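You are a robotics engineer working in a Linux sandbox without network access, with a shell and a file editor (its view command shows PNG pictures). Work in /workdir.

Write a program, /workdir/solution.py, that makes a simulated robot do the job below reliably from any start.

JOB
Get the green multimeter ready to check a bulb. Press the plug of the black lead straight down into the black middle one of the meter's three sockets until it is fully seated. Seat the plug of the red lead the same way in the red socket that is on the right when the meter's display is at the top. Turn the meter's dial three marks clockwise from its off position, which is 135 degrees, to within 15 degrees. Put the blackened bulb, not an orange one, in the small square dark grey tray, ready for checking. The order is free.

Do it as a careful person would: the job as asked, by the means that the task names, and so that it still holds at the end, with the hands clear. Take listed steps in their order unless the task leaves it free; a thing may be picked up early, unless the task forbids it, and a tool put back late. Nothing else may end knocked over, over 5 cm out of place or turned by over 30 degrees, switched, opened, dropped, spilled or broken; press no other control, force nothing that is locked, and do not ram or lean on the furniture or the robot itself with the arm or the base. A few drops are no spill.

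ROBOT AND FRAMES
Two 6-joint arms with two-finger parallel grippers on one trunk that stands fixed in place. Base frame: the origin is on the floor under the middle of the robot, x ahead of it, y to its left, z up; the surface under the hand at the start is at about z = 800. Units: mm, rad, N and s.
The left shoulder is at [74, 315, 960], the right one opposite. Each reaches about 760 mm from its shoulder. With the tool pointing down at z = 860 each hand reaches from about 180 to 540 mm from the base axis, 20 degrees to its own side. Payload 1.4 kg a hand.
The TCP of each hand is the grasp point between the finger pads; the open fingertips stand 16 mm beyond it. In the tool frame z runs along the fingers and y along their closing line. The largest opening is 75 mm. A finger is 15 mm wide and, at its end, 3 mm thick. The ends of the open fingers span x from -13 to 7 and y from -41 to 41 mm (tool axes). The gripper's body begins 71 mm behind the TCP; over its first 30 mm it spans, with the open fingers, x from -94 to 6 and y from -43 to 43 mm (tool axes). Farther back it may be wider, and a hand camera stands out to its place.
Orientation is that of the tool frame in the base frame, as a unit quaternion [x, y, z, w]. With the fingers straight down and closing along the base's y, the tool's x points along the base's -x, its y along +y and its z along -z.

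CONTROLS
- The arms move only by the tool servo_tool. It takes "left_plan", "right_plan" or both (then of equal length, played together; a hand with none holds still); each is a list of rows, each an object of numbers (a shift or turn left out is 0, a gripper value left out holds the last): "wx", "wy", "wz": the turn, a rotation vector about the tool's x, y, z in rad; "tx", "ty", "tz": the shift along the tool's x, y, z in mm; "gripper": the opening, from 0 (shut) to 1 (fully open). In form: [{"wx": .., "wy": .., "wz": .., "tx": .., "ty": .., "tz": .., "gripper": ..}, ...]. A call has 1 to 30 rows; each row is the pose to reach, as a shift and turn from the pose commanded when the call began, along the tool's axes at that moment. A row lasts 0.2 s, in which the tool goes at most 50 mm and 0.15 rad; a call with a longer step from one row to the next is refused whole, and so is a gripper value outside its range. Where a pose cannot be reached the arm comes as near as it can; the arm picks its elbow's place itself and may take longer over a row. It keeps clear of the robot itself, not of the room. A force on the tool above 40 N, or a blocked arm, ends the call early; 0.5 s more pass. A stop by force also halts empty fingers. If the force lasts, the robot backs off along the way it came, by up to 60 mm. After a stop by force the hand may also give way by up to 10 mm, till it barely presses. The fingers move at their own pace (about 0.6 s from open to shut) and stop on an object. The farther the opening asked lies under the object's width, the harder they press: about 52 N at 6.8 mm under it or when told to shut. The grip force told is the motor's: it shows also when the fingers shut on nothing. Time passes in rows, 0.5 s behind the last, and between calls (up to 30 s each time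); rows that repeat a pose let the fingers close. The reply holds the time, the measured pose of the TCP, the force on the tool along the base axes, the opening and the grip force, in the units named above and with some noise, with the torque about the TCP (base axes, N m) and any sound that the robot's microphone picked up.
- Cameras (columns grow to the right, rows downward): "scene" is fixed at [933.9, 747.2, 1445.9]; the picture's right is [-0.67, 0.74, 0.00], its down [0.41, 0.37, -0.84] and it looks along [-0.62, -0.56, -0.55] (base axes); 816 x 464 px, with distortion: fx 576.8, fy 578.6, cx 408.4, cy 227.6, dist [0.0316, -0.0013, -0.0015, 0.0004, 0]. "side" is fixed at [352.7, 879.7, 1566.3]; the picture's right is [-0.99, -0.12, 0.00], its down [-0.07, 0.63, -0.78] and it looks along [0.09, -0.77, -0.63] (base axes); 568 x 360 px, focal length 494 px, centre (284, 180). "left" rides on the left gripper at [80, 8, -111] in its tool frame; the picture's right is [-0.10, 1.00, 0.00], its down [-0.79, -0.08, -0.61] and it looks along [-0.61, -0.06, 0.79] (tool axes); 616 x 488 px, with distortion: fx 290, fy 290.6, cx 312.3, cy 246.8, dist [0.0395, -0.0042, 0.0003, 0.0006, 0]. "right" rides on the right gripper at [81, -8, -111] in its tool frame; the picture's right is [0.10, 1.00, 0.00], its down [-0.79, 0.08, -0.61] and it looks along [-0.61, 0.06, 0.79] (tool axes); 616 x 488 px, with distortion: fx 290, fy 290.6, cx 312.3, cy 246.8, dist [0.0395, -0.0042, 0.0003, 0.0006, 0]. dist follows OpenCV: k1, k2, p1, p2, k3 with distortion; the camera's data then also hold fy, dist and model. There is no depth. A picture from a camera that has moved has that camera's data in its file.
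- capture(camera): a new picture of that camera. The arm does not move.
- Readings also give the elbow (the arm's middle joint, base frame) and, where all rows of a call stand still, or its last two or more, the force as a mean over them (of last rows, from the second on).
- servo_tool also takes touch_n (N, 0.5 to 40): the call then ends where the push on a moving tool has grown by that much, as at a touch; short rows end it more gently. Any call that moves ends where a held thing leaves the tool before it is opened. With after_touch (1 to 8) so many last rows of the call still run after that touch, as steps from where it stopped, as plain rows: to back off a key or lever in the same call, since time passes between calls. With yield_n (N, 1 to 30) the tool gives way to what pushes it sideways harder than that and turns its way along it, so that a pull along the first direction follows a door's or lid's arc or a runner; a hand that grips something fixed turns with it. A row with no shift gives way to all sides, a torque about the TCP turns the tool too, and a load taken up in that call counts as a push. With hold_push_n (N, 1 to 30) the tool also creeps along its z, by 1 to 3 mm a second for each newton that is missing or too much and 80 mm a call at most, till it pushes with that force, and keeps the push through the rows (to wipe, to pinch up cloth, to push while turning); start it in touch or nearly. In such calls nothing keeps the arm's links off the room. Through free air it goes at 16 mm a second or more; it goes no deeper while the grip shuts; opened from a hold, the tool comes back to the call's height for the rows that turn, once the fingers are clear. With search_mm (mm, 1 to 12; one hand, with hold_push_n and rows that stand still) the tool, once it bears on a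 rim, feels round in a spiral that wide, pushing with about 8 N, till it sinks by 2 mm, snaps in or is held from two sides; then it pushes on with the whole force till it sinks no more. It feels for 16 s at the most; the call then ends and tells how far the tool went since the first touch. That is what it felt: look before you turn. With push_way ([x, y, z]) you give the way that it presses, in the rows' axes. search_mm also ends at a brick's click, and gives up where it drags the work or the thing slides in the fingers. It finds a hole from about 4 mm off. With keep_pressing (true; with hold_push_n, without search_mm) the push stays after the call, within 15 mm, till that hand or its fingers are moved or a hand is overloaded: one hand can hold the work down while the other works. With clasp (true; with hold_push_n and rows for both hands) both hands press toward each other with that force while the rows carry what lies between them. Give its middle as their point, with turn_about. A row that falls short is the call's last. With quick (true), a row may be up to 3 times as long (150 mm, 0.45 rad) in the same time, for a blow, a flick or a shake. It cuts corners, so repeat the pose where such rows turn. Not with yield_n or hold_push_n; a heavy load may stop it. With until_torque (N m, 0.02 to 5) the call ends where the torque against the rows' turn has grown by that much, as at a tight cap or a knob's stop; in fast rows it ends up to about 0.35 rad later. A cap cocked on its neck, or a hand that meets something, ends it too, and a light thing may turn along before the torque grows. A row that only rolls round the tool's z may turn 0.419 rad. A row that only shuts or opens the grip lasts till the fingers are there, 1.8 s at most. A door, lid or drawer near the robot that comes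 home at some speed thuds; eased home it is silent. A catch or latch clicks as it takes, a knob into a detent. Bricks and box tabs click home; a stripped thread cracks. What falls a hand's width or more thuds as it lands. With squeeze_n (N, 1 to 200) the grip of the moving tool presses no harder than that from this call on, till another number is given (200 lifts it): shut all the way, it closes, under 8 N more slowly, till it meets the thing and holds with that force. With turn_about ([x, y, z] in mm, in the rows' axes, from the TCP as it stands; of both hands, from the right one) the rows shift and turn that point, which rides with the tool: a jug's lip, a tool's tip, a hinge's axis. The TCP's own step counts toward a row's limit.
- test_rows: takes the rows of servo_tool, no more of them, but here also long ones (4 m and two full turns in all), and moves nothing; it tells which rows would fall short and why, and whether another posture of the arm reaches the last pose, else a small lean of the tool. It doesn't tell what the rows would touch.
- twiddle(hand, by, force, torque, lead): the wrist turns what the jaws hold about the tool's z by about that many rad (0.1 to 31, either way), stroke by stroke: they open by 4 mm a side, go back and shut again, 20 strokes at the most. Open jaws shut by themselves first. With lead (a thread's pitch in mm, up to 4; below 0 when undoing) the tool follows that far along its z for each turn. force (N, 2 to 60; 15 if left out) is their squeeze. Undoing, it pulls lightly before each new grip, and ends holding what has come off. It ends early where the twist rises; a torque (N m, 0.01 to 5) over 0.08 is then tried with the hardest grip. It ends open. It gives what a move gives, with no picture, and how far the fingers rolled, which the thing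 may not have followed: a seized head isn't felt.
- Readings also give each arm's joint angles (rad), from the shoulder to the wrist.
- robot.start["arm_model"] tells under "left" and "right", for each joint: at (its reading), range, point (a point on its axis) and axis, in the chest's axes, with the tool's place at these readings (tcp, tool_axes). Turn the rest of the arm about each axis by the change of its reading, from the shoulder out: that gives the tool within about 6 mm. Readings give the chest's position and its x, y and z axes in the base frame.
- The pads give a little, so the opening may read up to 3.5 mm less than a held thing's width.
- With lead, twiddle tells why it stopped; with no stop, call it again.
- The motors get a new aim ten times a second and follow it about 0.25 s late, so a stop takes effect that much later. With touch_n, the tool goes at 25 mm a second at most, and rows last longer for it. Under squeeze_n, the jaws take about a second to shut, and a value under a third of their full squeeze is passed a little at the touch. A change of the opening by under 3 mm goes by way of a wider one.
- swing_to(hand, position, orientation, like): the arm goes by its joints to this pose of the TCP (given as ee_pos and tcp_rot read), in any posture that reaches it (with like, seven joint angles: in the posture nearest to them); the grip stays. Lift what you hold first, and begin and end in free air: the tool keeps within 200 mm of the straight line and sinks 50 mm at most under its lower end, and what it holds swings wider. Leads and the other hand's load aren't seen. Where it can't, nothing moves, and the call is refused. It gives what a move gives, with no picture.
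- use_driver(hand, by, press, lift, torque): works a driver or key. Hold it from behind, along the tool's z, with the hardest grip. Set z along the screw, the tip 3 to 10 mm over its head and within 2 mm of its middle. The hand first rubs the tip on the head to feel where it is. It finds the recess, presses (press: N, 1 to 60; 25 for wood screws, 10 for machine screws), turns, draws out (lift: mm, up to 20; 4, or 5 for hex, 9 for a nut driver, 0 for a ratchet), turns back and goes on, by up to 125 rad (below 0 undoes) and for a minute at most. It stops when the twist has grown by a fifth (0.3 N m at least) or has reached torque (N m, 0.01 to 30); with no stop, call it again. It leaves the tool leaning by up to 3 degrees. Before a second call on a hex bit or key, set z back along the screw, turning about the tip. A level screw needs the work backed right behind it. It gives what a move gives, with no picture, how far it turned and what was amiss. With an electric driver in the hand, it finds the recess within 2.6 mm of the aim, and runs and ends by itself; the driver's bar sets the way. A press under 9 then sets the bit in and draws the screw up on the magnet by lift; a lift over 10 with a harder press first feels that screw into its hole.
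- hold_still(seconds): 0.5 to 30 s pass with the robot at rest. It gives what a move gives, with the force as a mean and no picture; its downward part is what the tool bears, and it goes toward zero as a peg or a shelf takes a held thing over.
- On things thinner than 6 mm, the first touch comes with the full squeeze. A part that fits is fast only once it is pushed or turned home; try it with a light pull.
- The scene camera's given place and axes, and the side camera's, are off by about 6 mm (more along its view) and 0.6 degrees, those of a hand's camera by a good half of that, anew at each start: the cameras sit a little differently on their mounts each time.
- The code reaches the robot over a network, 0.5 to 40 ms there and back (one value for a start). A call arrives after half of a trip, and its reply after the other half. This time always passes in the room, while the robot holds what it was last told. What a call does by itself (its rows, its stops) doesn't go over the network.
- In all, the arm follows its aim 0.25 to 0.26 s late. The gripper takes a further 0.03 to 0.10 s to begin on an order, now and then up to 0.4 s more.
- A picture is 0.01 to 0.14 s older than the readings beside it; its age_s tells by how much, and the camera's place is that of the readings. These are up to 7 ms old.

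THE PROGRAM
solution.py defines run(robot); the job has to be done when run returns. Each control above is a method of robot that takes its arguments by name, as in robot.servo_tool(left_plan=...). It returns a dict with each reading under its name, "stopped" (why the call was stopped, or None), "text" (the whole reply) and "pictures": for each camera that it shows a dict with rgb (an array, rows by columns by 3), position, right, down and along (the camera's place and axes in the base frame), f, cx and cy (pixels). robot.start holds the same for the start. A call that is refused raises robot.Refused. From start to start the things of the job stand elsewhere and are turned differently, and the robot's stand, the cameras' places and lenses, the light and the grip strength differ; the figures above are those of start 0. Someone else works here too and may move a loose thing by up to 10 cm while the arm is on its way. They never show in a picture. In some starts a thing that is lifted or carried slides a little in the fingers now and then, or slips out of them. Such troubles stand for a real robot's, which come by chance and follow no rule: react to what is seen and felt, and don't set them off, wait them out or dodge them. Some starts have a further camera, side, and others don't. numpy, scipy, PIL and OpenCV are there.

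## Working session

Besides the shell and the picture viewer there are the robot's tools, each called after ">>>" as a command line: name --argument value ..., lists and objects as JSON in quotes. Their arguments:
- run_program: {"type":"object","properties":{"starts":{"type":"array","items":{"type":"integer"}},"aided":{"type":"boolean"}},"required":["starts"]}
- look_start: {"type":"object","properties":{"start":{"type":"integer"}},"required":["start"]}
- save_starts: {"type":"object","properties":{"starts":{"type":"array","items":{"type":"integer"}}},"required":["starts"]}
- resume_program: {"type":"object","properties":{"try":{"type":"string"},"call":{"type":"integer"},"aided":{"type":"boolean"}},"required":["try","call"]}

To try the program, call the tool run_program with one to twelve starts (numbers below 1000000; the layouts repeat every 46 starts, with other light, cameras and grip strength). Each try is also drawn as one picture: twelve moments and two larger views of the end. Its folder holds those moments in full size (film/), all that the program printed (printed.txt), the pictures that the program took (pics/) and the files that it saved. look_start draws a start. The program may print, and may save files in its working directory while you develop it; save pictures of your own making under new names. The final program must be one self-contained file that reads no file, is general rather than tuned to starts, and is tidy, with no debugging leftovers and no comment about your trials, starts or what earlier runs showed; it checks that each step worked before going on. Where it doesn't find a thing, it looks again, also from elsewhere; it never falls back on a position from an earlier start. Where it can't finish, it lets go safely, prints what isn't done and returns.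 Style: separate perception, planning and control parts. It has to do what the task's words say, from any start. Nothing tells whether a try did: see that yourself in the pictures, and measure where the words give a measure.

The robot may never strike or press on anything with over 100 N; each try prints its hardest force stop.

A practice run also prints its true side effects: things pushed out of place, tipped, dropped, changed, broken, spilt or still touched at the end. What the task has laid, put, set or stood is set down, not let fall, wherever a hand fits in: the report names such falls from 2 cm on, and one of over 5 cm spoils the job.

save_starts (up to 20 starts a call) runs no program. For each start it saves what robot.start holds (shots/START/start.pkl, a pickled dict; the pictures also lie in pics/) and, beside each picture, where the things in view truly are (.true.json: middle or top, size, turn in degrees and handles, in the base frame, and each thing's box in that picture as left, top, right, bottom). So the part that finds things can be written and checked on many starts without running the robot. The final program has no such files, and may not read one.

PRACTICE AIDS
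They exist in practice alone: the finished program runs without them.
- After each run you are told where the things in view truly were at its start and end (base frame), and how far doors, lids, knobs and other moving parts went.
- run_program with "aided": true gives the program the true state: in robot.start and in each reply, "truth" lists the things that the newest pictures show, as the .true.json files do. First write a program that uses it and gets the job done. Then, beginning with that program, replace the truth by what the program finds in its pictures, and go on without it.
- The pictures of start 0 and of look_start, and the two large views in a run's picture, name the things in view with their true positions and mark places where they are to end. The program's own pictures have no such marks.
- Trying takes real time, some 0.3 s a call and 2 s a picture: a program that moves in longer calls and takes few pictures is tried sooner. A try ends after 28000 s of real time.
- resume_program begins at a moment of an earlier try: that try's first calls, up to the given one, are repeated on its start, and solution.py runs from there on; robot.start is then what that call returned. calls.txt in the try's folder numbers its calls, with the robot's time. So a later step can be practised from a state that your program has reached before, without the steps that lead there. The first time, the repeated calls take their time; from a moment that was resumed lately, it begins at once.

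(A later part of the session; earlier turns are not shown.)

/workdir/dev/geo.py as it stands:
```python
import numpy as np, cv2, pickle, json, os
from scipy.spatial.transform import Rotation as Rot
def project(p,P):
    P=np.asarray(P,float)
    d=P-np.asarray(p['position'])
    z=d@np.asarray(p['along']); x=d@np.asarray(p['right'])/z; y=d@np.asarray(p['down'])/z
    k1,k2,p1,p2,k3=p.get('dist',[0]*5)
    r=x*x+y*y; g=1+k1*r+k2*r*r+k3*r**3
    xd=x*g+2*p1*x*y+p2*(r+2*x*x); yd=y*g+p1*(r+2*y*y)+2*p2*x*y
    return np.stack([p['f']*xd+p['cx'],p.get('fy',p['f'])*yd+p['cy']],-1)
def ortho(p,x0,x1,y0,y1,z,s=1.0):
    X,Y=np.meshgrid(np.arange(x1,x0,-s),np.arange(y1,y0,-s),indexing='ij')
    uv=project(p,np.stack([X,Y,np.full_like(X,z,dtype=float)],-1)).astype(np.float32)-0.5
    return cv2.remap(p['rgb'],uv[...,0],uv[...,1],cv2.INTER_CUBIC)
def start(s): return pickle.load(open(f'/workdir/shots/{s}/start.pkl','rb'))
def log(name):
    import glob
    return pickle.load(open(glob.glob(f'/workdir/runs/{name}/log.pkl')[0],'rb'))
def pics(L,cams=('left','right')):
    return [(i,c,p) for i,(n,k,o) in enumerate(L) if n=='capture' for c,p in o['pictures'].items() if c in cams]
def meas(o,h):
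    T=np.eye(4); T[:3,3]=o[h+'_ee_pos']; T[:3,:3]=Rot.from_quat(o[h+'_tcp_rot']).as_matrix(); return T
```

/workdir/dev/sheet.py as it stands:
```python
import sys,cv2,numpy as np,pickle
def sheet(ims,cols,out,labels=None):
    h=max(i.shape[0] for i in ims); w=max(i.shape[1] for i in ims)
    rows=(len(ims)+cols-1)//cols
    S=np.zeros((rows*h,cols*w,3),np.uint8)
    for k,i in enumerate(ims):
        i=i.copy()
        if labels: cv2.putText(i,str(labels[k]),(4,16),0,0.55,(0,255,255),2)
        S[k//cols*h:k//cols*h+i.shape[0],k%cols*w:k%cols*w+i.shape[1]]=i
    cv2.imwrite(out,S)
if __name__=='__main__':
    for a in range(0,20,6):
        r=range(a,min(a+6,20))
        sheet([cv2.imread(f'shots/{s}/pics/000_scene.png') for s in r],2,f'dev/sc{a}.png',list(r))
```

```bash
cd /workdir/dev; cat src/c_things.py
```

```text
# --- Flat things: the meter and the tray -------------------------------------------------

def mark_score(view, marks, poses, blur):
    """For each pose, the weighted share of a thing's marks that show their colour."""
    total = 0
    for colour, weight, points in marks:
        total = total + weight * sample(view.blurred(colour, blur),
                                        view.pixels(place(poses, points))).mean(1)
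    return total


def scan_bench(view, marks, height, yaws, pitch=3.0):
    """The level pose at this height where the marks agree best with the view."""
    low, high = WORK_AREA + [[-110], [110]]
    x, y = np.meshgrid(np.arange(low[0], high[0], pitch), np.arange(low[1], high[1], pitch))
    inside = in_work_area(np.dstack([x, y]))
    pixels = view.pixels(np.dstack([x, y, np.full_like(x, height)]))
    plans = [cv2.GaussianBlur(sample(view.blurred(colour, 0.5), pixels), (0, 0), 1.0)
             for colour, _, _ in marks]
    half, best = int(115 / pitch), (-np.inf, None)
    for yaw in yaws:
        total = inside - 1.0
        for plan, (_, weight, points) in zip(plans, marks):
            cells = np.rint(place(turn("z", yaw), points) / pitch).astype(int) + half
            stamp = np.zeros((2 * half + 1,) * 2, np.float32)
            np.add.at(stamp, (cells[:, 1], cells[:, 0]), weight / len(points))
            total = total + cv2.filter2D(plan, -1, stamp, borderType=cv2.BORDER_CONSTANT)
        at = np.unravel_index(total.argmax(), total.shape)
        if total[at] > best[0]:
            best = total[at], frame((x[at], y[at], height)) @ turn("z", yaw)
    return best[1]


def match_marks(view, marks, guess, shift, tilt):
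    """Search near a guess for the pose where the marks agree best; gives it and its score."""
    scale = np.repeat([shift, tilt], 3)
    widest = shift * view.focal[0] / max(view.depth(guess[:3, 3]), 150)

    def score(trials, stage):
        blur = round(max(0.5, 0.4 * widest * 0.62**stage), 1)
        return (mark_score(view, marks, guess @ screw(trials * scale), blur)
                - 0.003 * (trials**2).sum(1))

    best, value = maximise(score, np.random.default_rng(0).normal(size=(1200, 6)) * 0.8, 8, 400)
    return guess @ screw(best * scale), value


METER_MARKS = [
    ("red", 0.25, np.array([b + [x, y, 0] for b in BUTTONS for x in (-4, 4) for y in (-3, 3)])),
    ("red", 0.20, np.vstack([SOCKETS[name] + 4 * ring(6) for name in ("spare", "red")])),
    ("blue", 0.10, DIAL + 23 * ring(16)),
    ("green", 0.25, np.vstack([between((s * 47, 80, 0), (s * 38, -85, 0), 12) for s in (-1, 1)]
                              + [between((28, y, 0), (-28, y, 0), 5) for y in (-96, 96)])),
    ("grey", 0.20, np.vstack([between((s * 39, 80, 0), (s * 30, -68, 0), 10) for s in (-1, 1)]
                             + [between((25, y, 0), (-25, y, 0), 4) for y in (-89, 16, 38, 87)]))]


def meter_outline(eye):
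    """The edges of the meter's face; a raised part shows its foot on the side of the eye."""
    pieces = []

    def add(points, outward, near, far, shade):
        facing = ((eye - points) * outward).sum(1) > 0
        points = np.c_[points[:, :2], np.where(facing, near, far)]
        over = points + (eye - points) * np.linspace(0, 10 / eye[2], 6)[:, None, None]
        shown = norm((over - DIAL)[..., :2], axis=2).min(0) > 20  # not behind the dial
        outward = np.broadcast_to(outward, points.shape)[shown]
        pieces.append((points[shown], np.cross(UP, outward), outward, shade))

    def add_box(middle, half, counts, *heights_and_shade):
        for axis, side in product((0, 1), (-1, 1)):
            outward, span = side * np.eye(3)[axis], np.eye(3)[1 - axis] * (half[1 - axis] - 1.5)
            add(middle + half[axis] * outward + between(-span, span, counts[axis]), outward,
                *heights_and_shade)

    for name in ("spare", "red"):
        add(SOCKETS[name] + 5.75 * ring(16), ring(16), -0.3, 0.8, "red")
    for button in BUTTONS:
        add_box(button, (6.65, 4.8), (2, 4), 1.5, 3.0, "red")
    add(DIAL + 24.9 * ring(40), ring(40), 0, 0, "blue")
    add_box(np.array([0, 57.85, 0]), (32.1, 21.05), (7, 10), 0.7, 0.7, "light")
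    for start, end, count in (((43.4, 70, 0), (34.3, -76, 0), 24),
                              ((-34.3, -76, 0), (-43.4, 70, 0), 24),
                              ((22, -93.6, 0), (-22, -93.6, 0), 8),
                              ((-30, 92.3, 0), (30, 92.3, 0), 10)):
        add(between(start, end, count), np.cross(unit(np.subtract(end, start)), UP),
            -0.9, 0.2, "green")
    return outline_of(pieces)


def spot_meter(view):
    """The meter's rough pose from anywhere in the view, and how well it matches."""
    guess = scan_bench(view, METER_MARKS, BENCH_Z + METER_HEIGHT, np.arange(0, 360, 6) * DEG)
    return max((match_marks(view, METER_MARKS, guess @ turn("z", yaw), 8, 0.05)
                for yaw in (0, np.pi)), key=lambda match: match[1])


def fit_meter(view, guess, shift=5.0, tilt=0.03):
    """The meter's exact pose near a guess that may be off by about shift and tilt, or None."""
    rough, _ = match_marks(view, METER_MARKS, guess, shift, tilt)
    fits = [fit_edges(view, start, meter_outline, doubt(shift, tilt),
                      (6, 4, 3, 2, 2), guess) for start in (rough, guess)]
    fit = max(fits, key=lambda fit: fit.matched)
    return fit if fit.matched >= 28 and fit.share >= 0.5 else None


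POINTER = np.array([-15.0, 0.0, 13.5])  # middle of the white stroke on the dial when it is off


def read_dial(view, meter):
    """How far the dial is turned clockwise from off, or None if its stroke does not show."""
    angles = np.arange(-15, 196) * DEG
    poses = meter @ screw(np.c_[np.tile(DIAL, (len(angles), 1)), np.outer(-angles, UP)])
    stroke = POINTER + between((-4, 0, 0), (4, 0, 0), 7)
    on, left, right = (sample(view.shade["blue"], view.pixels(place(poses, stroke + [0, y, 0])))
                       for y in (0, -2.6, 2.6))
    contrast = (on - np.maximum(left, right)).mean(1)
    return angles[contrast.argmax()] if contrast.max() > 3.5 else None


def square(half, count):
    side = between((half, -0.8 * half, 0), (half, 0.8 * half, 0), count)
    return np.vstack([place(turn("z", k * np.pi / 2), side) for k in range(4)])


TRAY_MARKS = [("dull", 0.35, square(48, 8)), ("ground", 0.5, square(68, 10)),
              ("dull", 0.15, np.vstack([square(32, 4), square(12, 2)]))]


def spot_tray(views):
    """The merit and the pose of what is most like the tray."""
    view = views[0]
    guess = scan_bench(view, TRAY_MARKS, BENCH_Z + TRAY_HEIGHT / 2, np.arange(0, 90, 6) * DEG)
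    pose, score = match_marks(view, TRAY_MARKS, guess, 3, 0.02)
    yield 1.6 * score - 0.56, level(pose, guess[2, 3])


def tray_shows(view, tray):
    """Whether as much of the tray as is in sight lies where it is expected."""
    pose, score = match_marks(view, TRAY_MARKS, tray, 2, 0.01)
    return score >= 0.8 * sum(weight * sample(view.clear, view.pixels(place(pose, points))).mean()
                              for _, weight, points in TRAY_MARKS)


# --- Small things: the plugs and the bulb ------------------------------------------------

def silhouette_score(view, colour, poses, balls):
    """For each pose, how well a chain of balls (x, y, z, radius) fills a patch of colour."""
    centres = place(poses, balls[:, :3])
    sight = centres[0, 0] - view.eye
    sideways = unit(np.cross(sight, view.pose[:3, 1]))
    plane = np.array([sideways, unit(np.cross(sight, sideways))])
    spokes = ring(10)[:, :2] @ plane
    gap = 1.2 + 1.3 * norm(sight) / view.focal[0]
    radii = balls[:, 3, None, None]
    inner = centres[:, :, None] + np.maximum(0.6 * radii, radii - gap) * spokes
    outer = centres[:, :, None] + (radii + gap) * spokes
    flat_outer, flat_centres = (points @ plane.T @ [1, 1j] for points in (outer, centres))
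    free = np.ones(outer.shape[:3], bool)
    for i, radius in enumerate(balls[:, 3]):
        free &= np.abs(flat_outer - flat_centres[:, i, None, None]) > radius + 0.8 * gap
    image = view.blurred(colour, 0.5)
    around = view.pixels(outer)
    spill = np.maximum(sample(image, around), 0.6 * (1 - sample(view.clear, around)))
    spill = (spill * free).sum((1, 2)) / free.sum((1, 2))
    return sample(image, view.pixels(inner)).mean((1, 2)) - spill


def thick_spots(view, colour, radius):
    """Pixels along the middle of patches of colour that are about twice the radius wide."""
    patch = cv2.morphologyEx((view.blurred(colour, 0.5) > 0.45).astype(np.uint8),
                             cv2.MORPH_CLOSE, np.ones((3, 3)))
    room = cv2.GaussianBlur(cv2.distanceTransform(patch, cv2.DIST_L2, 5), (0, 0), 0.6)
    rows, columns = np.nonzero((room > cv2.dilate(room, np.ones((5, 5))) - 0.4) & (room > 1.4))
    points = view.on_level(np.c_[columns, rows], BENCH_Z + 15)
    size = room[rows, columns] * view.depth(points) / view.focal[0] / radius
    left = np.nonzero((0.7 < size) & (size < 1.9) & in_work_area(points))[0]
    while len(left):
        best = left[size[left].argmax()]
        left = left[norm(points[left] - points[best], axis=1) > 1.2 * radius]
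        yield np.array([columns[best], rows[best]])


def match_resting(view, colour, balls, feet, attitudes, meter, bonus=lambda view, poses: 0):
    """Poses and scores, best first, of a chain of balls resting on the bench or on the meter.

    Its thickest part is at its origin; feet are the balls that can bear it; attitudes are
    rows of pitch, roll and a handicap for those that are less likely."""
    random = np.random.default_rng(0)

    def poses(pixel, trials):
        result = np.tile(np.eye(4), (len(trials), 1, 1))
        result[:, :3, :3] = Rotation.from_euler("ZYX", trials[:, 2:5]).as_matrix()
        heights = BENCH_Z + (feet[:, 3] - place(result, feet[:, :3])[..., 2]).max(1)[:, None]
        on_top = view.on_level(pixel, heights + METER_HEIGHT)
        on_meter = (np.abs(place(inv(meter), on_top)[:, :2]) < METER_HALF).all(1, keepdims=True)
        result[:, :3, 3] = np.where(on_meter, on_top, view.on_level(pixel, heights))
        result[:, :2, 3] += trials[:, :2]
        return result

    def score(pixel, trials, _=0):
        odd = 0.5 * ((trials[:, None, 3:] - attitudes[:, :2])**2).sum(2) + attitudes[:, 2]
        tried = poses(pixel, trials)
        return silhouette_score(view, colour, tried, balls) + bonus(view, tried) - odd.min(1)

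    coarse = np.array([[0, 0, yaw * DEG, *attitude[:2]]
                       for attitude in attitudes for yaw in range(0, 360, 15)])
    seeds = []
    for pixel in thick_spots(view, colour, balls[:, 3].max()):
        values = score(pixel, coarse).reshape(len(attitudes), -1)
        seeds += [(values[i].max(), pixel, coarse[i * values.shape[1] + values[i].argmax()])
                  for i in np.argsort(-values.max(1))[:5]]
    matches = []
    for _, pixel, seed in sorted(seeds, key=lambda seed: -seed[0])[:60]:
        scatter = random.normal(size=(200, 5)) * [3, 3, 0.2, 0.08, 0.15]
        best, value = maximise(partial(score, pixel), seed + scatter, 4, 100)
        matches.append((poses(pixel, best[None])[0], value))
    distinct = []
    for pose, value in sorted(matches, key=lambda match: -match[1]):
        if all(norm(place(pose - other, feet[:, :3]), axis=1).max() > 3 for other, _ in distinct):
            distinct.append((pose, value))
    return distinct


PLUG_HEAD = np.array([0.0, 0.0, 25.0])
PLUG_BALLS = np.array([[0, 0, -7.8, 5], [0, 0, -2, 4.8], [0, 0, 3.5, 5], [8, 0, 3, 3.6],
                       [14, 0, 3, 3.2], [19.5, 0, 3, 2.8], [26, 0, 3, 1.6]])  # about the head
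PLUG_FEET = np.vstack([PLUG_BALLS[:6], [0, 0, -24, 1]])
PLUG_ATTITUDES = [DEG, DEG, 1] * np.array(
    [(0, 0, 0), (0, 74, 0), (0, -74, 0), (0, 180, 0.06)]
    + [(pitch, 0, 0.04) for pitch in (-80, -35, 25, 50)]
    + [(pitch, side * roll, 0.04) for side in (-1, 1)
       for pitch, roll in ((0, 35), (0, 98), (35, 45), (-40, 40))])


def gleam_bonus(view, heads):
    """For each pose of a plug's head: the pin of a lying plug should gleam."""
    pin = view.pixels(place(heads, between((0, 0, 1), (0, 0, PIN_LENGTH - 2), 5) - PLUG_HEAD))
    gleam = sample(view.blurred("gleam", 1), pin).mean(1)
    return 0.25 * (gleam - 0.35) * ramp(np.abs(heads[:, 2, 2]), 0.85, 0.6)


def rod_outline(eye, start, end, radii, count):
    """Points, directions along and directions outward of a tapering rod's silhouette."""
    axis = unit(end - start)
    across = unit(np.cross(axis, eye - start))
    lines = [(between(start + s * radii[0] * across, end + s * radii[1] * across, count),
              np.tile(axis, (count, 1)), np.tile(s * across, (count, 1))) for s in (-1, 1)]
    spokes = ring(2 * count)[:, :2] @ [across, np.cross(axis, across)]
    for middle, radius, way in ((start, radii[0], -axis), (end, radii[1], axis)):
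        rim = spokes[(spokes @ (eye - middle)) * (way @ (eye - middle)) < 0]
        lines.append((middle + (radius - CHAMFER) * rim, np.cross(axis, rim), rim + way))
    return [np.vstack(column) for column in zip(*lines)]


def plug_outline(colour, with_pin, eye):
    """The silhouette of a plug and the near edge of its lit top, about its head."""
    pin = -PLUG_HEAD, PIN_LENGTH * UP - PLUG_HEAD, (PIN_RADIUS,) * 2
    barrel = pin[1], PLUG_HEIGHT * UP - PLUG_HEAD, (BARREL_RADIUS,) * 2
    root = TAIL_HEIGHT * UP - PLUG_HEAD
    tail = root, root + [TAIL_LENGTH, 0, 0], TAIL_RADII
    toward = unit(eye * [1, 1, 0])
    near = ring(24)[(ring(24) @ toward > 0.5) & (unit(eye)[2] > 0.25)]
    top = barrel[1] + (BARREL_RADIUS - CHAMFER) * near, np.cross(UP, near), near - UP
    parts = [(rod_outline(eye, *barrel, 12), tail, colour), (top, tail, "light"),
             (rod_outline(eye, *tail, 8), barrel, colour)]
    if with_pin and toward[0] < 0.9:  # else the lead hangs before the pin
        parts.append((rod_outline(eye, *pin, 6), barrel, "black"))
    pieces = []
    for (points, along, outward), (start, end, radii), shade in parts:
        offsets = between(start, end, 6)[None] - points[:, None]
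        apart = norm(np.cross(offsets, unit(points - eye)[:, None]), axis=2)
        free = (apart - np.linspace(*radii, 6)).min(1) > 0.8
        pieces.append((points[free], along[free], outward[free], shade))
    return outline_of(pieces)


def fit_plug(view, colour, guess, spread, expected=None):
    """The plug's exact pose near a guess; the spread is that of its head."""
    head = frame(PLUG_HEAD)
    dark_pin = guess[2, 2] > 0.8 and guess[2, 3] < BENCH_Z + 15  # standing, it mirrors the bench
    fit = fit_edges(view, guess @ head, partial(plug_outline, colour, dark_pin), spread,
                    (4, 3, 2, 2), None if expected is None else expected @ head)
    return fit._replace(pose=fit.pose @ inv(head))


def follow_plug(view, colour, expected, spread):
    """The plug's fit within some millimetres of where it is expected, and its merit."""
    scale = np.linalg.cholesky(spread).T

    def score(trials, _):
        poses = expected @ frame(PLUG_HEAD) @ screw(trials @ scale)
        return (silhouette_score(view, colour, poses, PLUG_BALLS) + gleam_bonus(view, poses)
                - 0.003 * (trials**2).sum(1))

    best, value = maximise(score, 1.5 * np.random.default_rng(0).normal(size=(400, 6)), 5, 150)
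    rough = expected @ frame(PLUG_HEAD) @ screw(best @ scale) @ frame(-PLUG_HEAD)
    fit = max((fit_plug(view, colour, start, spread, expected) for start in (expected, rough)),
              key=lambda fit: fit.matched)
    return fit, (value + fit.share) / 2


def spot_plug(colour, meter, views):
    """Merits and poses of what may be the loose plug of this colour, judged in all the views."""
    for first, *others in permutations(views):
        for head, score in match_resting(first, colour, PLUG_BALLS, PLUG_FEET, PLUG_ATTITUDES,
                                         meter, gleam_bonus)[:24]:
            fit = fit_plug(first, colour, head @ frame(-PLUG_HEAD), doubt(2, (0.15, 0.12, 0.2)))
            merits = [(score + fit.share) / 2]
            for view in others:
                fit, merit = follow_plug(view, colour, fit.pose, fit.spread + doubt(2.5, 0.02))
                merits.append(merit)
            yield np.mean(merits), fit.pose


def tail_heading(views, colour, plug):
    """The heading of a standing plug's tail, counted round the way that its lead bends."""
    bends, share = np.linspace(-2.4, 2.4, 49), np.linspace(0, 1, 30)
    flat = TAIL_LENGTH + 2 * np.cumsum(np.exp(1j * np.outer(bends, share)), 1)
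    height = np.broadcast_to(TAIL_HEIGHT - 24 * np.sin(1.4 * share)**2, flat.shape)
    paths = place(plug, np.dstack([flat.real, flat.imag, height]))
    bend = bends[sum(sample(view.blurred(colour, 4), view.pixels(paths)).sum(1)
                     for view in views).argmax()]
    return wrap(bearing(plug[:, 0]) + bend) - bend


class Held:
    """A thing between the fingers: where it was taken, its pose in the tool frame, its width."""

    def __init__(self, name, home, arm):
        self.name, self.home, self.pose, self.width = name, home, inv(arm.pose) @ home, arm.opening

    @property
    def point(self):
        return self.pose[:3, 3]


class HeldPlug(Held):
    def __init__(self, colour, home, arm, trail):
        super().__init__(colour + " plug", home, arm)
        self.colour, self.trail = colour, trail
        self.pose = self.squared()

    def squared(self):
        """Its pose with barrel and tail in the plane of the pads."""
        along, across = unit(self.pose[:3, 2] * [1, 0, 1]), [0, np.sign(self.pose[1, 1]), 0]
        return frame(place(self.pose, PLUG_HEAD) * [1, 0, 1],
                     np.c_[np.cross(across, along), across, along]) @ frame(-PLUG_HEAD)

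    def sighting(self, view, tool):
        return follow_plug(view, self.colour, tool @ self.pose,
                           doubt((1.2, 0.15, 1.8), (0.008, 0.05, 0.15)))

    def has_slid(self, view, tool):
        """Whether a view shows it clearly elsewhere in the fingers; that pose is then taken up."""
        fit, merit = self.sighting(view, tool)
        ends = [[0, 0, PIN_LENGTH], [0, 0, PLUG_HEIGHT]]
        before, after = (view.pixels(place(pose, ends)) for pose in (tool @ self.pose, fit.pose))
        slid = merit > 0.6 and norm(after - before, axis=1).max() > 3
        if slid:
            self.pose = inv(tool) @ fit.pose
            self.pose = self.squared()
        return slid


BULB_BALLS = np.array([[0, 0, 0, GLOBE_RADIUS], [10, 0, 0, 9], [20, 0, 0, 7.5], [27, 0, 0, 7.5]])
BULB_LYING = np.array([[9 * DEG, 0, 0]])


def spot_bulb(meter, views):
    """Merits and poses of what may be the blackened bulb: a smoky globe with a bright cap."""
    view, cloud = views[0], np.vstack([ring(8) + [0, 0, z] for z in (-0.5, 0, 0.5)])
    for pose, score in match_resting(view, "drab", BULB_BALLS, BULB_BALLS, BULB_LYING, meter):
        globe, cap = (np.percentile(sample(view.balanced, view.pixels(place(pose, points))), 75, 0)
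                      for points in (7 * cloud, 4.5 * cloud + [24, 0, 0]))
        orange = sample(view.colour["orange"], view.pixels(place(pose, BULB_MIDDLE + 22 * ring(24))))
        faults = ramp(globe[0], 100, 130), ramp(cap[2] - globe[2], 45, 10), ramp(orange.sum(), 0, 2)
        yield score - 0.3 * sum(faults), pose


def bulb_in(view, tray):
    """Whether a smoky globe shows against the bluish floor of the tray."""
    grid = np.moveaxis(np.mgrid[-44:45, -44:45, 0:1][..., 0], 0, -1)
    r, _, b = cv2.split(sample(view.balanced, view.pixels(place(tray, grid))))
    warmth = (r - b) / (r + b + 1)
    smoky = (warmth > np.median(warmth) + 0.07) & (r < 95)
    return cv2.blur(smoky.astype(np.float32), (15, 15), borderType=cv2.BORDER_CONSTANT).max() > 0.7
```

```bash
cd /workdir/dev; cat src/d_calibration.py src/e_planning.py src/f_control.py
```

```text
# --- Where the hands really are ----------------------------------------------------------

class Calibration:
    """Kalman filter over each arm's errors and the meter's place, fed by sightings of the meter.

    An arm's errors are six joint offsets and a shift; they wander a little as it moves."""

    ARM = {"left": slice(0, 9), "right": slice(9, 18)}
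    METER = slice(18, 21)
    ARM_DOUBT = np.array([0.015, 0.015, 0.02, 0.04, 0.04, 0.06, 1.0, 1.0, 1.0])
    ARM_WANDER = np.array([0.001, 0.0015, 0.002, 0.005, 0.005, 0.005, 0.4, 0.4, 0.4])

    def __init__(self):
        self.state = np.zeros(21)
        self.spread = np.diag(np.r_[self.ARM_DOUBT, self.ARM_DOUBT, 0, 0, 0]**2)
        self.trusted = dict.fromkeys(SIDE, False)

    def tool(self, hand, joints, state=None):
        """The true pose of the TCP at these joint readings."""
        errors = (self.state if state is None else state)[self.ARM[hand]]
        return frame(errors[6:]) @ tcp_pose(hand, joints + errors[:6])

    def joints(self, hand, pose):
        """The joint readings at which the TCP truly has this pose."""
        errors = self.state[self.ARM[hand]]
        return joints_for(hand, frame(-errors[6:]) @ pose) - errors[:6]

    def meter(self, state=None):
        x, y, yaw = (self.state if state is None else state)[self.METER]
        return frame((x, y, BENCH_Z + METER_HEIGHT)) @ turn("z", yaw)

    def doubt_meter(self, shift, pose=None):
        """The meter may have moved by about this much; pose is where it now seems to be."""
        self.spread[self.METER, self.METER] += np.diag(np.square([shift, shift, shift / 150]))
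        if pose is not None:
            self.state[self.METER] = *pose[:2, 3], bearing(pose[:, 0])
            self.trusted = dict.fromkeys(SIDE, False)

    def move_meter(self, shift):
        """The robot has slid the meter by about this much, along the meter's own axes."""
        if norm(shift) > 1:
            self.doubt_meter(15, self.meter() @ frame(shift))

    def observe(self, hand, joints, meter_in_tool, noise):
        def miss(state):
            return unscrew(inv(self.meter(state)) @ self.tool(hand, joints, state) @ meter_in_tool)

        self.spread[self.ARM[hand], self.ARM[hand]] += np.diag(self.ARM_WANDER**2)
        noise = noise + np.diag(np.square([0.1] * 3 + [0.001] * 3))
        state = self.state
        for _ in range(3):
            slopes = np.array([miss(state + step) - miss(state)
                               for step in np.eye(21) * 1e-5]).T / 1e-5
            surprise = slopes @ (state - self.state) - miss(state)
            if surprise @ inv(slopes @ self.spread @ slopes.T + noise) @ surprise > 60:
                self.doubt_meter(15)
            gain = self.spread @ slopes.T @ inv(slopes @ self.spread @ slopes.T + noise)
            state = self.state + gain @ surprise
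        self.state = state
        self.spread = self.spread - gain @ slopes @ self.spread
        self.spread = (self.spread + self.spread.T) / 2
        self.trusted[hand] = True


class Eyes:
    """Takes pictures, blanks the robot out of them and keeps the calibration up to date."""

    def __init__(self, robot, arms, calibration):
        self.robot, self.arms, self.calibration = robot, arms, calibration
        self.fixed = [name for name in ("scene", "side") if name in robot.start["pictures"]]
        self.mounts = {hand: camera_mount(hand) for hand in SIDE}
        self.seated = {}  # the poses on the meter of the plugs that are in their sockets

    def picture(self, camera):
        return self.robot.capture(camera=camera)["pictures"][camera]

    def blank_robot(self, view, camera):
        for hand, arm in self.arms.items():
            for part in hand_parts(hand, arm.opening):
                view.hide(place(arm.pose, part), 1 if hand == camera else 6)
            chain = [pose[:3, 3] for pose in arm_chain(hand, arm.joints)[:4]]
            for link in zip(chain, chain[1:]) if hand != camera else ():
                view.hide(np.vstack([box_corners(end - 42, end + 42) for end in link]))
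        return view

    def overviews(self):
        for camera in self.fixed:
            yield self.blank_robot(View(self.picture(camera)), camera)

    def learn_mount(self, hand):
        """Find how the camera sits on its open hand; gives whether the fingers showed well."""
        self.mounts[hand], share = fit_mount(hand, self.picture(hand))
        return share > 0.75

    def look(self, hand, learn=True):
        """A view from a hand, and the meter's pose relative to that hand if it shows."""
        arm, calibration = self.arms[hand], self.calibration
        view = self.blank_robot(View(self.picture(hand), arm.pose @ self.mounts[hand]), hand)
        for plug in self.seated.values():
            view.hide(place(calibration.meter() @ plug, box_corners((-5, -5, 14), (5, 5, 32))))
        leeway = (5, 0.03) if calibration.trusted[hand] else (14, 0.08)
        fit = fit_meter(view, calibration.meter(), *leeway)
        if fit is None:
            return view, None
        meter_in_tool = inv(arm.pose) @ fit.pose
        if learn:
            calibration.observe(hand, arm.joints, meter_in_tool, fit.spread)
            view.pose = arm.pose @ self.mounts[hand]
        return view, meter_in_tool


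# ======================================================================================
# Planning
# ======================================================================================

TRAVEL_Z = 905.0  # with the TCP this high the hand clears everything on the bench
CARRY_Z = 868.0  # with its pin this high a carried plug does
LEAD_Z = 935.0  # and from this height its lead hangs clear of what lies near
PRESSING_REACH = 645.0  # farther from its shoulder the soft arm cannot press a plug home
LEADS_FROM = np.array([WORK_AREA[1, 0], 250.0])  # the leads come from the far left of the bench
Box = namedtuple("Box", "pose half")


def box(pose, middle, half):
    return Box(pose @ frame(middle), np.array(half, float))


def plug_boxes(plug):
    return [box(plug, (0, 0, PLUG_HEIGHT / 2), (4.6, 4.6, PLUG_HEIGHT / 2)),
            box(plug, (14, 0, TAIL_HEIGHT), (14, 3, 3.5))]


def meter_boxes(meter, seated=()):
    """First the sweep of the dial's bar, then its disc, the case, the buttons, the seated plugs."""
    return [box(meter, DIAL, (19, 19, 14)), box(meter, DIAL, (19, 19, 4.5)),
            box(meter, (0, 0, -19), (*METER_HALF, 20)), box(meter, (0, 26.5, 0), (34, 7, 6)),
            *(part for plug in seated for part in plug_boxes(meter @ plug))]


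def tray_boxes(tray):
    return [box(tray @ turn("z", k * np.pi / 2), (TRAY_HALF - 2, 0, 0),
                (2, TRAY_HALF, TRAY_HEIGHT / 2)) for k in range(4)]


@cache
def hand_points(hand, opening):
    """Points all over a hand, in the tool frame."""
    lines = [np.linspace(a, b, 7) for part in hand_parts(hand, opening)
             for a, b in combinations(part, 2)]
    return np.unique(np.vstack(lines).round(1), axis=0)


def gaps(points, boxes):
    """How far each point is from the nearest box."""
    return np.min([(np.abs(place(inv(b.pose), points)) - b.half).max(1) for b in boxes], 0)


def fingertip_pose(point, heading, lean):
    """The tool pose that puts the lowest part of the fingertips at this point."""
    lowest = np.array([np.clip(1 + 12 * lean, -5, 6.8), 0, 15])
    pose = tool_pose(point, heading, lean) @ frame(-lowest)
    return raised(pose, point[2] - place(pose, FINGER)[:, 2].min())


def plug_hold(heading, lean):
    """The tool's pose in a plug's frame for a hold on its barrel."""
    return fingertip_pose(18.5 * UP, heading, lean)


def tail_hold(plug, cant, heading, lean):
    """The tool's pose in a lying plug's frame for a hold from above on its tail."""
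    along = 17 - 2.5 * np.cos(heading) + 6 * abs(np.sin(heading))  # clear of the barrel
    spot = frame(place(plug, (along, 0, TAIL_HEIGHT))) @ turn("z", bearing(plug[:, 0]) + heading)
    return inv(plug) @ spot @ turn("x", cant) @ fingertip_pose(-2.5 * UP, 0, lean)


def globe_hold(heading, lean, cant):
    """The tool's pose in a bulb's frame for a hold on its globe, canted to one side."""
    return turn("z", heading) @ turn("x", cant) @ fingertip_pose((8 * abs(cant) - 8) * UP, 0, lean)


def park_pose(hand):
    return tool_pose((290, 390 * SIDE[hand], 960), 0.35 * SIDE[hand], 0.2)


def cheapest(options, trouble):
    """The rest of the option whose first entry, its cost, is least."""
    best = min(options, key=lambda option: option[0], default=[np.inf])
    if best[0] == np.inf:
        raise Setback(trouble)
    return best[1:] if len(best) > 2 else best[1]


class HoleSearch:
    """Weighs where a socket's hole is, from where a pin was set down round its expected place."""

    SPOTS = np.moveaxis(np.mgrid[-10:10.1:0.25, -5:5.1:0.25], 0, -1)
    TOUCH = -1.0  # the height at which a pin reads when it stands on the meter's face

    def __init__(self, to_camera):
        self.slope = to_camera[2] / to_camera[0]
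        self.aims, self.tips = [], []

    @property
    def face(self):
        return np.percentile([tip[2] for tip in self.tips], 70) if self.tips else self.TOUCH

    def sunk(self, tip):
        return self.face - tip[2] > 2.4

    def aim(self):
        """Where to set the pin down next, allowing for how it strayed the last times."""
        odds = (1 + ((self.SPOTS / [3.5, 1.8])**2).sum(-1))**-2.5
        if self.tips:  # a pin that reads too high or low was misjudged along the sight line
            surprise = self.SPOTS[..., 0] * self.slope - (self.face - self.TOUCH)
            odds *= 0.03 + np.exp(-0.5 * (surprise / 1.0)**2)
        for tip in self.tips:
            near = np.exp(-(norm(self.SPOTS - tip[:2], axis=-1) / 1.4)**4)
            odds *= 1 + near * (3 if self.sunk(tip) else -0.9)
        best = self.SPOTS.reshape(-1, 2)[cv2.GaussianBlur(odds, (0, 0), 3).argmax()]
        strays = [tip[:2] - aim for aim, tip in zip(self.aims, self.tips)][-4:]
        self.aims.append(best - sum(strays) / (len(strays) + 0.7))
        return np.r_[self.aims[-1], self.face]


class Planner:
    """Chooses poses that an arm reaches with room to spare and that touch nothing."""

    def __init__(self, calibration):
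        self.calibration = calibration

    def slack(self, hand, pose):
        """How far the joints are from their limits at this pose."""
        joints = self.calibration.joints(hand, pose)
        return np.minimum(joints - JOINT_LOW, JOINT_HIGH - joints).min()

    def cost(self, hand, pose, opening, boxes, lift=12.0):
        """How awkward it is to come down into a pose; infinite where that cannot be done."""
        slack = min(self.slack(hand, pose), self.slack(hand, raised(pose, lift)))
        if slack < 0.04:
            return np.inf
        points = hand_points(hand, opening)
        placed = place(pose, points)
        room = np.minimum(gaps(placed, boxes), placed[:, 2] - BENCH_Z + 4)
        room = (room - 0.035 * norm(points, axis=1)).min()
        return np.inf if room < 0 else 0.15 / slack + 2 / (1 + room)

    def viewpoint(self, hand, target, swing, distance):
        """A pose high over the bench from which the hand's camera has the target in sight."""
        spot = camera_mount(hand)[:3, 3] + distance * np.array([-0.27, 0, 0.96])
        outward = bearing(target - arm_root(hand))
        options = []
        for lean, share, back in product(range(-5, 51, 5), (1, 0.5, 0), range(0, 451, 30)):
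            pose = tool_pose(target, outward + share * swing, lean * DEG) @ frame(-spot)
            pose[:3, 3] -= back * turn("z", outward)[:3, 0]
            pose[2, 3] = max(pose[2, 3], TRAVEL_Z - 10)
            if self.slack(hand, pose) > 0.1:
                options.append((abs(lean - 5) + 25 * (1 - share) + back / 2, pose))
        return cheapest(options, "no place to look from")

    def dial_stroke(self, meters, angles, seated):
        """The hand, its opening and its poses that take the dial's bar through these places of
        the meter and these angles, as far as one hold allows."""
        options = []
        for hand, quarter, lean in product(SIDE, range(4), range(0, 51, 5)):
            opening = 60 if quarter % 2 else 28  # across the bar's ends, or its sides
            poses = [meter @ fingertip_pose(DIAL + 7 * UP, quarter * np.pi / 2 - angle, lean * DEG)
                     for meter, angle in zip(meters, angles)]
            costs = list(takewhile(np.isfinite, (
                self.cost(hand, pose, opening, meter_boxes(meter, seated)[1:])
                for meter, pose in zip(meters, poses))))
            count = len(costs) if len(costs) == len(poses) else (len(costs) - 1) // 3 * 3 + 1
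            if count > 1:
                options.append((max(costs[:count]) + lean / 30 + 1.5 * (quarter % 2) - 0.4 * count,
                                hand, opening, np.array(poses[:count])))
        return cheapest(options, "the dial is out of reach")

    def meter_shift(self, tray):
        """How the meter must be moved for the left hand to be able to press the plugs home."""
        meter = self.calibration.meter()
        sockets = place(meter, [SOCKETS["black"], SOCKETS["red"]]) - arm_root("left")
        if norm(sockets[:, :2], axis=1).max() < PRESSING_REACH:
            return np.zeros(3)
        rim = place(meter, square(1, 9) * [*METER_HALF, 0] - 28 * UP)
        options = []
        for shift in (length * way for length in range(20, 151, 5) for way in ring(36)):
            if norm((sockets + shift)[:, :2], axis=1).max() < PRESSING_REACH - 20:
                room = 99 if tray is None else gaps(rim + shift, [box(tray, 0, [TRAY_HALF] * 3)]).min()
                options.append((norm(shift) + 2 * max(0, 10 - room), shift))
        return cheapest(options, "the meter is out of reach")

    def seating(self, colour, hold, trail, seated):
        """For a hold on a plug, options of cost and its seat on the meter.

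        trail is the tail's heading less the hand's. The lead should run straight back to
        where it comes from: wound round, it would fall across the sockets."""
        meter = self.calibration.meter()
        socket = place(meter, SOCKETS[colour] * [1, 1, 0] - SEATED_DEPTH * UP)
        other = place(meter, SOCKETS["red" if colour == "black" else "black"])
        taken = [part for plug in seated for part in plug_boxes(meter @ plug)]
        outward = bearing(socket - arm_root("left"))
        for swing in np.arange(-110, 111, 10) * DEG:
            yaw = outward + swing - heading_of(hold)
            plug = frame(socket) @ turn("z", yaw)
            toward_other = abs(wrap(yaw - bearing(other - socket)))
            tail = place(plug, between((5, 0, TAIL_HEIGHT), (30, 0, TAIL_HEIGHT), 6))
            if toward_other > 40 * DEG and (not taken or gaps(tail, taken).min() > 5):
                wound = outward + swing + trail - bearing(LEADS_FROM - socket[:2])
                cost = self.cost("left", plug @ hold, 17, meter_boxes(meter, seated), 20)
                blocking = (2 if taken else 20) * ramp(toward_other, 90 * DEG, 40 * DEG)
                yield cost + 0.3 * swing**2 + 0.5 * wound**2 + blocking, inv(meter) @ plug

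    def plug_grasp(self, colour, plug, tail, seated, boxes):
        """The cost, hold and trail that are best both for taking a standing plug and for seating it.

        The closing fingers turn a plug whose tail lies askew between them."""
        outward = bearing(plug[:3, 3] - arm_root("left"))
        options = [(np.inf, None, None)]
        leans = np.arange(5, 53, 4) * DEG if plug[2, 2] > np.cos(40 * DEG) else ()
        for trail, lean in product(np.arange(-2, 3) * np.pi, leans):
            skews = [skew for skew in np.arange(-60, 61, 10) * DEG
                     if abs(tail + skew - trail - outward) < JOINT_HIGH[5]]
            seats = self.seating(colour, plug_hold(-trail, lean), trail, seated) if skews else ()
            later = min((seat[0] for seat in seats), default=np.inf)
            for skew in skews if later < np.inf else ():
                hold = plug_hold(skew - trail, lean)
                options.append((later + self.cost("left", plug @ hold, 36, boxes) + 8 * skew**2
                                + 3 * (lean - 25 * DEG)**2 + 0.5 * abs(trail), hold, trail))
        return min(options, key=lambda option: option[0])

    def standings(self, plug, hold, boxes):
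        """For a hold on a plug, options of cost and a pose on the bench as upright as can be."""
        head = place(plug, PLUG_HEAD)
        heading = bearing(2 * plug[:3, 0] + np.cross(plug[:3, 1], UP))
        roll = np.arctan2(plug[2, 1], plug[2, 2])
        rests = {0.0} | {roll - np.clip(roll, -most * DEG, most * DEG) for most in (60, 72)}
        outward = (head - arm_root("left")) * [1, 1, 0]
        for distance, yaw, rest in product(range(0, 241, 40), np.arange(-90, 91, 22.5) * DEG, rests):
            stand = frame(head - distance * unit(outward)) @ turn("z", heading + yaw) @ turn("x", rest)
            stand = raised(stand, BENCH_Z + (PLUG_FEET[:, 3] - place(stand, PLUG_FEET[:, :3])[:, 2]).max())
            if gaps(place(stand, PLUG_FEET[:, :3]), boxes).min() > 20:
                stand = stand @ frame(-PLUG_HEAD)
                cost = self.cost("left", stand @ hold, 19, boxes, 30) + yaw**2 + 5 * abs(rest)
                yield cost + distance / 100 + 3 * ramp(norm(outward) - distance, 540, 700), stand

    def righting(self, plug, boxes):
        """For a plug that lies badly: how to take it, the hold once that is shut, where to stand it."""
        grips = [partial(plug_hold, lean=lean * DEG) for lean in range(-30, 61, 15)]
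        if abs(plug[2, 1]) > 0.6 or plug[2, 2] < -0.5:
            grips = [partial(tail_hold, plug, cant, lean=lean * DEG)
                     for cant in (-0.2, 0, 0.2) for lean in range(0, 46, 15)]
        options = []
        for grip, end in product(grips, (0, np.pi)):
            cost, skew = min((self.cost("left", plug @ grip(end + skew), 24, boxes) + 4 * skew**2, skew)
                             for skew in np.arange(-45, 46, 15) * DEG)
            for later, stand in self.standings(plug, grip(end), boxes) if cost < np.inf else ():
                options.append((cost + later, grip(end + skew), grip(end), stand))
        return cheapest(options, "no way to stand a plug up")

    def bulb_placings(self, hold, tray):
        """Options of cost and the tool's pose with the bulb lying in the tray."""
        boxes = meter_boxes(self.calibration.meter()) + tray_boxes(tray)
        for yaw in np.arange(0, 360, 15) * DEG:
            bulb = level(tray, BENCH_Z + TRAY_FLOOR + GLOBE_RADIUS) @ turn("z", yaw) @ frame(-BULB_MIDDLE)
            swing = wrap(heading_of(bulb @ hold) - bearing(tray[:3, 3] - arm_root("right")))
            yield self.cost("right", bulb @ hold, 33, boxes, 35) + 0.2 * swing**2, bulb @ hold

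    def bulb_grasp(self, bulb, tray, view):
        """The tool's pose in the frame of the levelled bulb, for a hold on its globe."""
        bulb = level(bulb, bulb[2, 3])
        boxes = meter_boxes(self.calibration.meter()) + tray_boxes(tray)
        options = []
        for end, skew, lean, cant in product((0, np.pi), np.arange(-45, 46, 15) * DEG,
                                             np.arange(0, 41, 8) * DEG, np.arange(-20, 21, 10) * DEG):
            hold = globe_hold(end + skew, lean, cant)
            cost = self.cost("right", bulb @ hold, 39, boxes + [box(bulb, (25, 0, -4), (9, 7, 7))])
            if cost < np.inf:
                points = place(bulb @ hold, hand_points("right", 39))
                low = view.pixels(points[points[:, 2] < BENCH_Z + 42])
                cost += 30 * sample(view.blurred("black", 2), low).mean()
                options.append((cost + 3 * skew**2 + 2 * lean + 8 * cant**2, hold))
        options.sort(key=lambda option: option[0])
        return cheapest(((cost + min(c for c, _ in self.bulb_placings(hold, tray)), hold)
                         for cost, hold in options[:40]), "no way to take the bulb to the tray")


# ======================================================================================
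# Control
# ======================================================================================

class Arm:
    """One arm, moved in true poses."""

    ROW_KEYS = ("tx", "ty", "tz", "wx", "wy", "wz")
    # How far each joint's aim can move before friction lets the joint follow.
    STICTION = np.array([0.0035, 0.017, -0.015, 0.010, 0.007, 0.007])
    STIFFNESS = np.array([80e3, 80e3, 80e3, 10e3, 10e3, 10e3])  # of the joints, in N mm / rad
    MOST_LAG = np.array([118.0, 0.36])  # an arm that trails its aim by more counts as blocked

    def __init__(self, robot, hand, calibration, readings):
        self.robot, self.hand, self.calibration, self.readings = robot, hand, calibration, readings
        self.aim = self.joints

    @property
    def joints(self):
        axes = Rotation.from_quat(self.readings[self.hand + "_tcp_rot"]).as_matrix()
        return joints_for(self.hand, frame(self.readings[self.hand + "_ee_pos"], axes))

    @property
    def pose(self):
        return self.calibration.tool(self.hand, self.joints)

    @property
    def opening(self):
        return self.readings[self.hand + "_gripper_width"]

    def heard(self, sound):
        return any(line.startswith("heard") and sound in line
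                   for line in self.readings["text"].splitlines())

    def play(self, path, opening=None, **options):
        """Run through these joint aims; gives whether the arm went through with them."""
        for first in range(0, len(path), 30):
            origin, rows = inv(tcp_pose(self.hand, self.aim)), []
            for joints in path[first:first + 30]:
                self.aim = np.clip(joints, JOINT_LOW - 0.04, JOINT_HIGH)
                step = unscrew(origin @ tcp_pose(self.hand, self.aim))
                rows.append(dict(zip(self.ROW_KEYS, step.tolist())))
                if opening is not None:
                    rows[-1]["gripper"] = float(opening / OPEN)
            reply = self.robot.servo_tool(**{self.hand + "_plan": rows}, **options)
            self.readings.update(reply)
            if reply["stopped"] or "out of reach" in reply["text"]:
                self.aim = self.joints
                return False
        return True

    def nearest(self, pose):
        """The joints for a pose, which is drawn in toward the shoulder if it is too far out."""
        inward = unit((arm_root(self.hand) - pose[:3, 3]) * [1, 1, 0])
        for distance in range(0, 80, 2):
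            joints = self.calibration.joints(self.hand, frame(distance * inward) @ pose)
            if joints[2] > JOINT_LOW[2] and joints[3] < JOINT_HIGH[3]:
                break
        return np.clip(joints, JOINT_LOW, JOINT_HIGH)

    def route(self, goal, stride, straight):
        """Joint aims from the present aim to a pose, at most stride apart."""
        first, last = self.aim, self.nearest(goal)
        start = self.calibration.tool(self.hand, first)

        def waypoint(share):
            pose = start @ screw(share * unscrew(inv(start) @ goal))
            if not straight:
                swung = self.calibration.tool(self.hand, first + share * (last - first))
                pose = raised(swung, pose[2, 3] - swung[2, 3])
            return self.nearest(pose)

        for count in range(1, 200):
            path = [waypoint(share) for share in np.arange(1, count + 1) / count]
            poses = [tcp_pose(self.hand, joints) for joints in [first] + path]
            steps = np.array([unscrew(inv(a) @ b) for a, b in zip(poses, poses[1:])])
            if (norm(steps.reshape(-1, 2, 3), axis=2) < [stride, min(0.14, stride / 120)]).all():
                break
        return path

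    def move(self, goal, stride=35.0, straight=False, opening=None, **options):
        return self.play(self.route(goal, stride, straight), opening, **options)

    def rise(self, height=TRAVEL_Z, stride=15.0):
        """Go straight up to this height, drawing the hand in where the reach ends."""
        goal = self.calibration.tool(self.hand, self.aim)
        if goal[2, 3] < height - 12:
            goal[2, 3] = height
            self.move(goal, stride, True)

    def travel(self, goal, stride=35.0, opening=None):
        """Go to a pose, or to the place above it, at a height that clears the bench."""
        self.rise()
        if not self.move(raised(goal, max(0, TRAVEL_Z - 10 - goal[2, 3])), stride, opening=opening):
            raise Setback(f"the {self.hand} arm was held up on its way")

    def shiver(self, joints, strength=1.6, count=10):
        """Aims that swing ever less about these joints, so that friction leaves no offset."""
        return [joints + self.STICTION * strength * (-1)**i * (1 - i / count)
                for i in range(count + 1)]

    def settle(self, goal, tolerance=1.2, tries=3):
        """Come to rest on a nearby pose in free air."""
        for _ in range(tries):
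            path = self.route(goal, 8, True)
            ahead = 0.8 * abs(self.STICTION) * np.tanh((path[-1] - self.joints) / 0.005)
            if not self.play([*(path + ahead), *self.shiver(path[-1])]):
                raise Setback(f"the {self.hand} hand met something")
            miss = norm(self.pose[:3, 3] - goal[:3, 3])
            if miss < tolerance:
                break
            if miss > 2.5:  # more than friction explains: the arm's command is not what was thought
                self.aim += 0.8 * (self.joints - self.aim)

    def land(self, point, target, tolerance=0.0015):
        """Put a point of the tool down on a target a few millimetres below it.

        The light wrist joints take aim while friction holds the others; then the shoulder
        alone lowers the hand, on a path that friction cannot bend."""
        def turns():
            return np.linalg.solve(jacobian(self.hand, self.joints, point)[:, [1, 3, 4]],
                                   target - place(self.pose, point))

        for _ in range(5):
            if norm(turns()[1:]) < tolerance:
                break
            aim = np.r_[self.aim[:3], self.joints[3:5] + np.clip(turns()[1:], -0.05, 0.05), self.aim[5]]
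            self.play(self.shiver(aim, np.array([0, 0, 0, 1.6, 1.6, 0]), 8))
        aim = self.aim.copy()
        aim[1] = self.joints[1] + turns()[0] + 1.8 * self.STICTION[1]
        self.play(list(np.linspace(self.aim, aim, 7)[1:]))

    def bearing_on(self, pose, point, force):
        """The joint aims at which the soft arm holds a pose while a point of it exerts a force."""
        joints = self.calibration.joints(self.hand, pose)
        give = force @ jacobian(self.hand, joints, point) / self.STIFFNESS
        lag = unscrew(inv(tcp_pose(self.hand, joints)) @ tcp_pose(self.hand, joints + give))
        return joints + give / max(1, *norm(lag.reshape(2, 3), axis=1) / self.MOST_LAG)

    def press(self, pose, point, force, wobble=0.0):
        """Press down with a point of the tool, also leaning all round with the wobble's force."""
        aim = self.bearing_on(pose, point, -force * UP)
        path = list(np.linspace(self.aim, aim, 4 + int(np.abs(aim - self.aim).sum() / 0.05))[1:])
        if wobble:
            sideways = np.tile(ring(6), (2, 1)) * np.linspace(wobble, wobble / 2, 12)[:, None]
            path += [self.bearing_on(pose, point, lean - force * UP) for lean in sideways] + [aim]
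        return self.play(path)

    def grip(self, squeeze):
        """Shut the fingers on what is between them; gives the opening that is left."""
        self.play([self.aim] * 7, 0, squeeze_n=squeeze)
        return self.opening

    def open(self, opening=OPEN):
        self.play([self.aim] * 3, opening)
```

```bash
cd /workdir/dev; grep -E "SETBACK|righting|REGRASP|STEP|CRASH" ../runs/021_start654/out.txt | cut -c1-200; cat show.py | head -40; cat lg.sh
```

```text
0 STEP the hands are not clear
4 STEP the blackened bulb is not in the tray
58 STEP the dial is not set
119 STEP the red plug is not seated
187 STEP the black plug is not seated
203 righting [531. 256. 802. -75.  11. -10.] [537. 280. 800.   0.   0. -12.] [ 0.1  0.6  1.9 -0.   0.3  0. ] [-0.4  0.8  2.1 -0.8 -0.8  0.8]
227 righting [532. 286. 800. -74.  14. -13.] [540. 309. 800.   0.   0. -16.] [0.1 0.8 1.5 0.5 0.3 0.2] [-0.3  0.8  2.  -0.4 -0.9  0.7]
251 righting [538. 310. 798. -73.  16. -16.] [546. 332. 800.   0.   0. -20.] [0.2 0.8 1.4 0.6 0.4 0.3] [-0.2  0.7  2.  -0.6 -0.8  0.8]
275 righting [540. 334. 798. -73.  18. -17.] [550. 356. 800.   0.   0. -21.] [0.2 0.9 1.3 0.7 0.4 0.4] [-0.2  0.7  2.1 -0.7 -0.7  0.9]
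293 SETBACK the fingers got no good hold on the black plug
295 STEP the black plug is not seated
345 righting [547. 360. 797. -53. -10. -58.] [ 554.  378.  800.   -0.   -0. -103.] [ 0.2  1.2  0.6  1.4 -0.2 -1.1] [-0.1  0.9  1.4  0.7 -1.1 -1.4]
362 SETBACK the fingers missed the fallen black plug
366 STEP the black plug is not seated
372 righting [544. 358. 801. -72.  21. -22.] [555. 379. 800.   0.   0. -27.] [0.3 1.  1.1 0.9 0.4 0.6] [-0.1  0.7  2.1 -0.7 -0.6  1. ]
395 righting [550. 379. 796. -69.  24. -26.] [564. 398. 800.   0.   0. -31.] [0.3 0.9 1.2 0.7 0.3 0.7] [-0.   0.8  2.2 -1.1 -0.5  1.2]
417 righting [553. 398. 797. -68.  26. -29.] [568. 417. 800.  -0.   0. -35.] [0.3 0.9 1.1 0.8 0.4 0.8] [ 0.   0.8  2.2 -1.1 -0.4  1.2]
443 righting [558. 413. 798. -72.  31. -32.] [575. 431. 800.   0.   0. -40.] [0.4 1.1 0.9 1.  0.7 0.9] [ 0.2  0.7  2.3 -1.1  0.2  1.2]
462 SETBACK the fingers got no good hold on the black plug
464 STEP the black plug is not seated
470 righting [566. 430. 803. -73.  30. -35.] [583. 448. 800.   0.   0. -42.] [0.4 1.  1.1 0.7 0.7 0.6] [ 0.3  0.8  2.2 -1.1  0.2  1.3]
552 STEP the meter is not back in its place
570 STEP the dial is not set
572 STEP the blackened bulb is not in the tray
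578 STEP the hands are not clear
import sys
from geo import *
from sheet import sheet
def show(name,idx,out='a.png',cols=3,crop=None,z=1):
    L=log(name); ims=[];lab=[]
    for i in idx:
        for c,p in L[i][2]['pictures'].items():
            im=np.asarray(p['rgb'])[...,::-1]
            if crop: im=im[crop[1]:crop[3],crop[0]:crop[2]]
            if z!=1: im=cv2.resize(im,None,fx=z,fy=z,interpolation=cv2.INTER_CUBIC)
            ims.append(im); lab.append(f'{i} {c}')
    sheet(ims,cols,out,lab)
if __name__=='__main__':
    show(sys.argv[1],[int(a) for a in sys.argv[2].split(',')],cols=int(sys.argv[3]) if len(sys.argv)>3 else 3,crop=eval(sys.argv[4]) if len(sys.argv)>4 else None,z=float(sys.argv[5]) if len(sys.argv)>5 else 1)
# lg.sh RUN lo hi [exclude]
awk -v a=$2 -v b=$3 '$1>=a && $1<=b' /workdir/runs/$1/out.txt | grep -vE "${4:-XXXX}" | sed 's/  */ /g; s/\[ /[/g; s/ \]/]/g; s/\. / /g; s/\.\]/]/g' | cut -c1-${5:-130}
```

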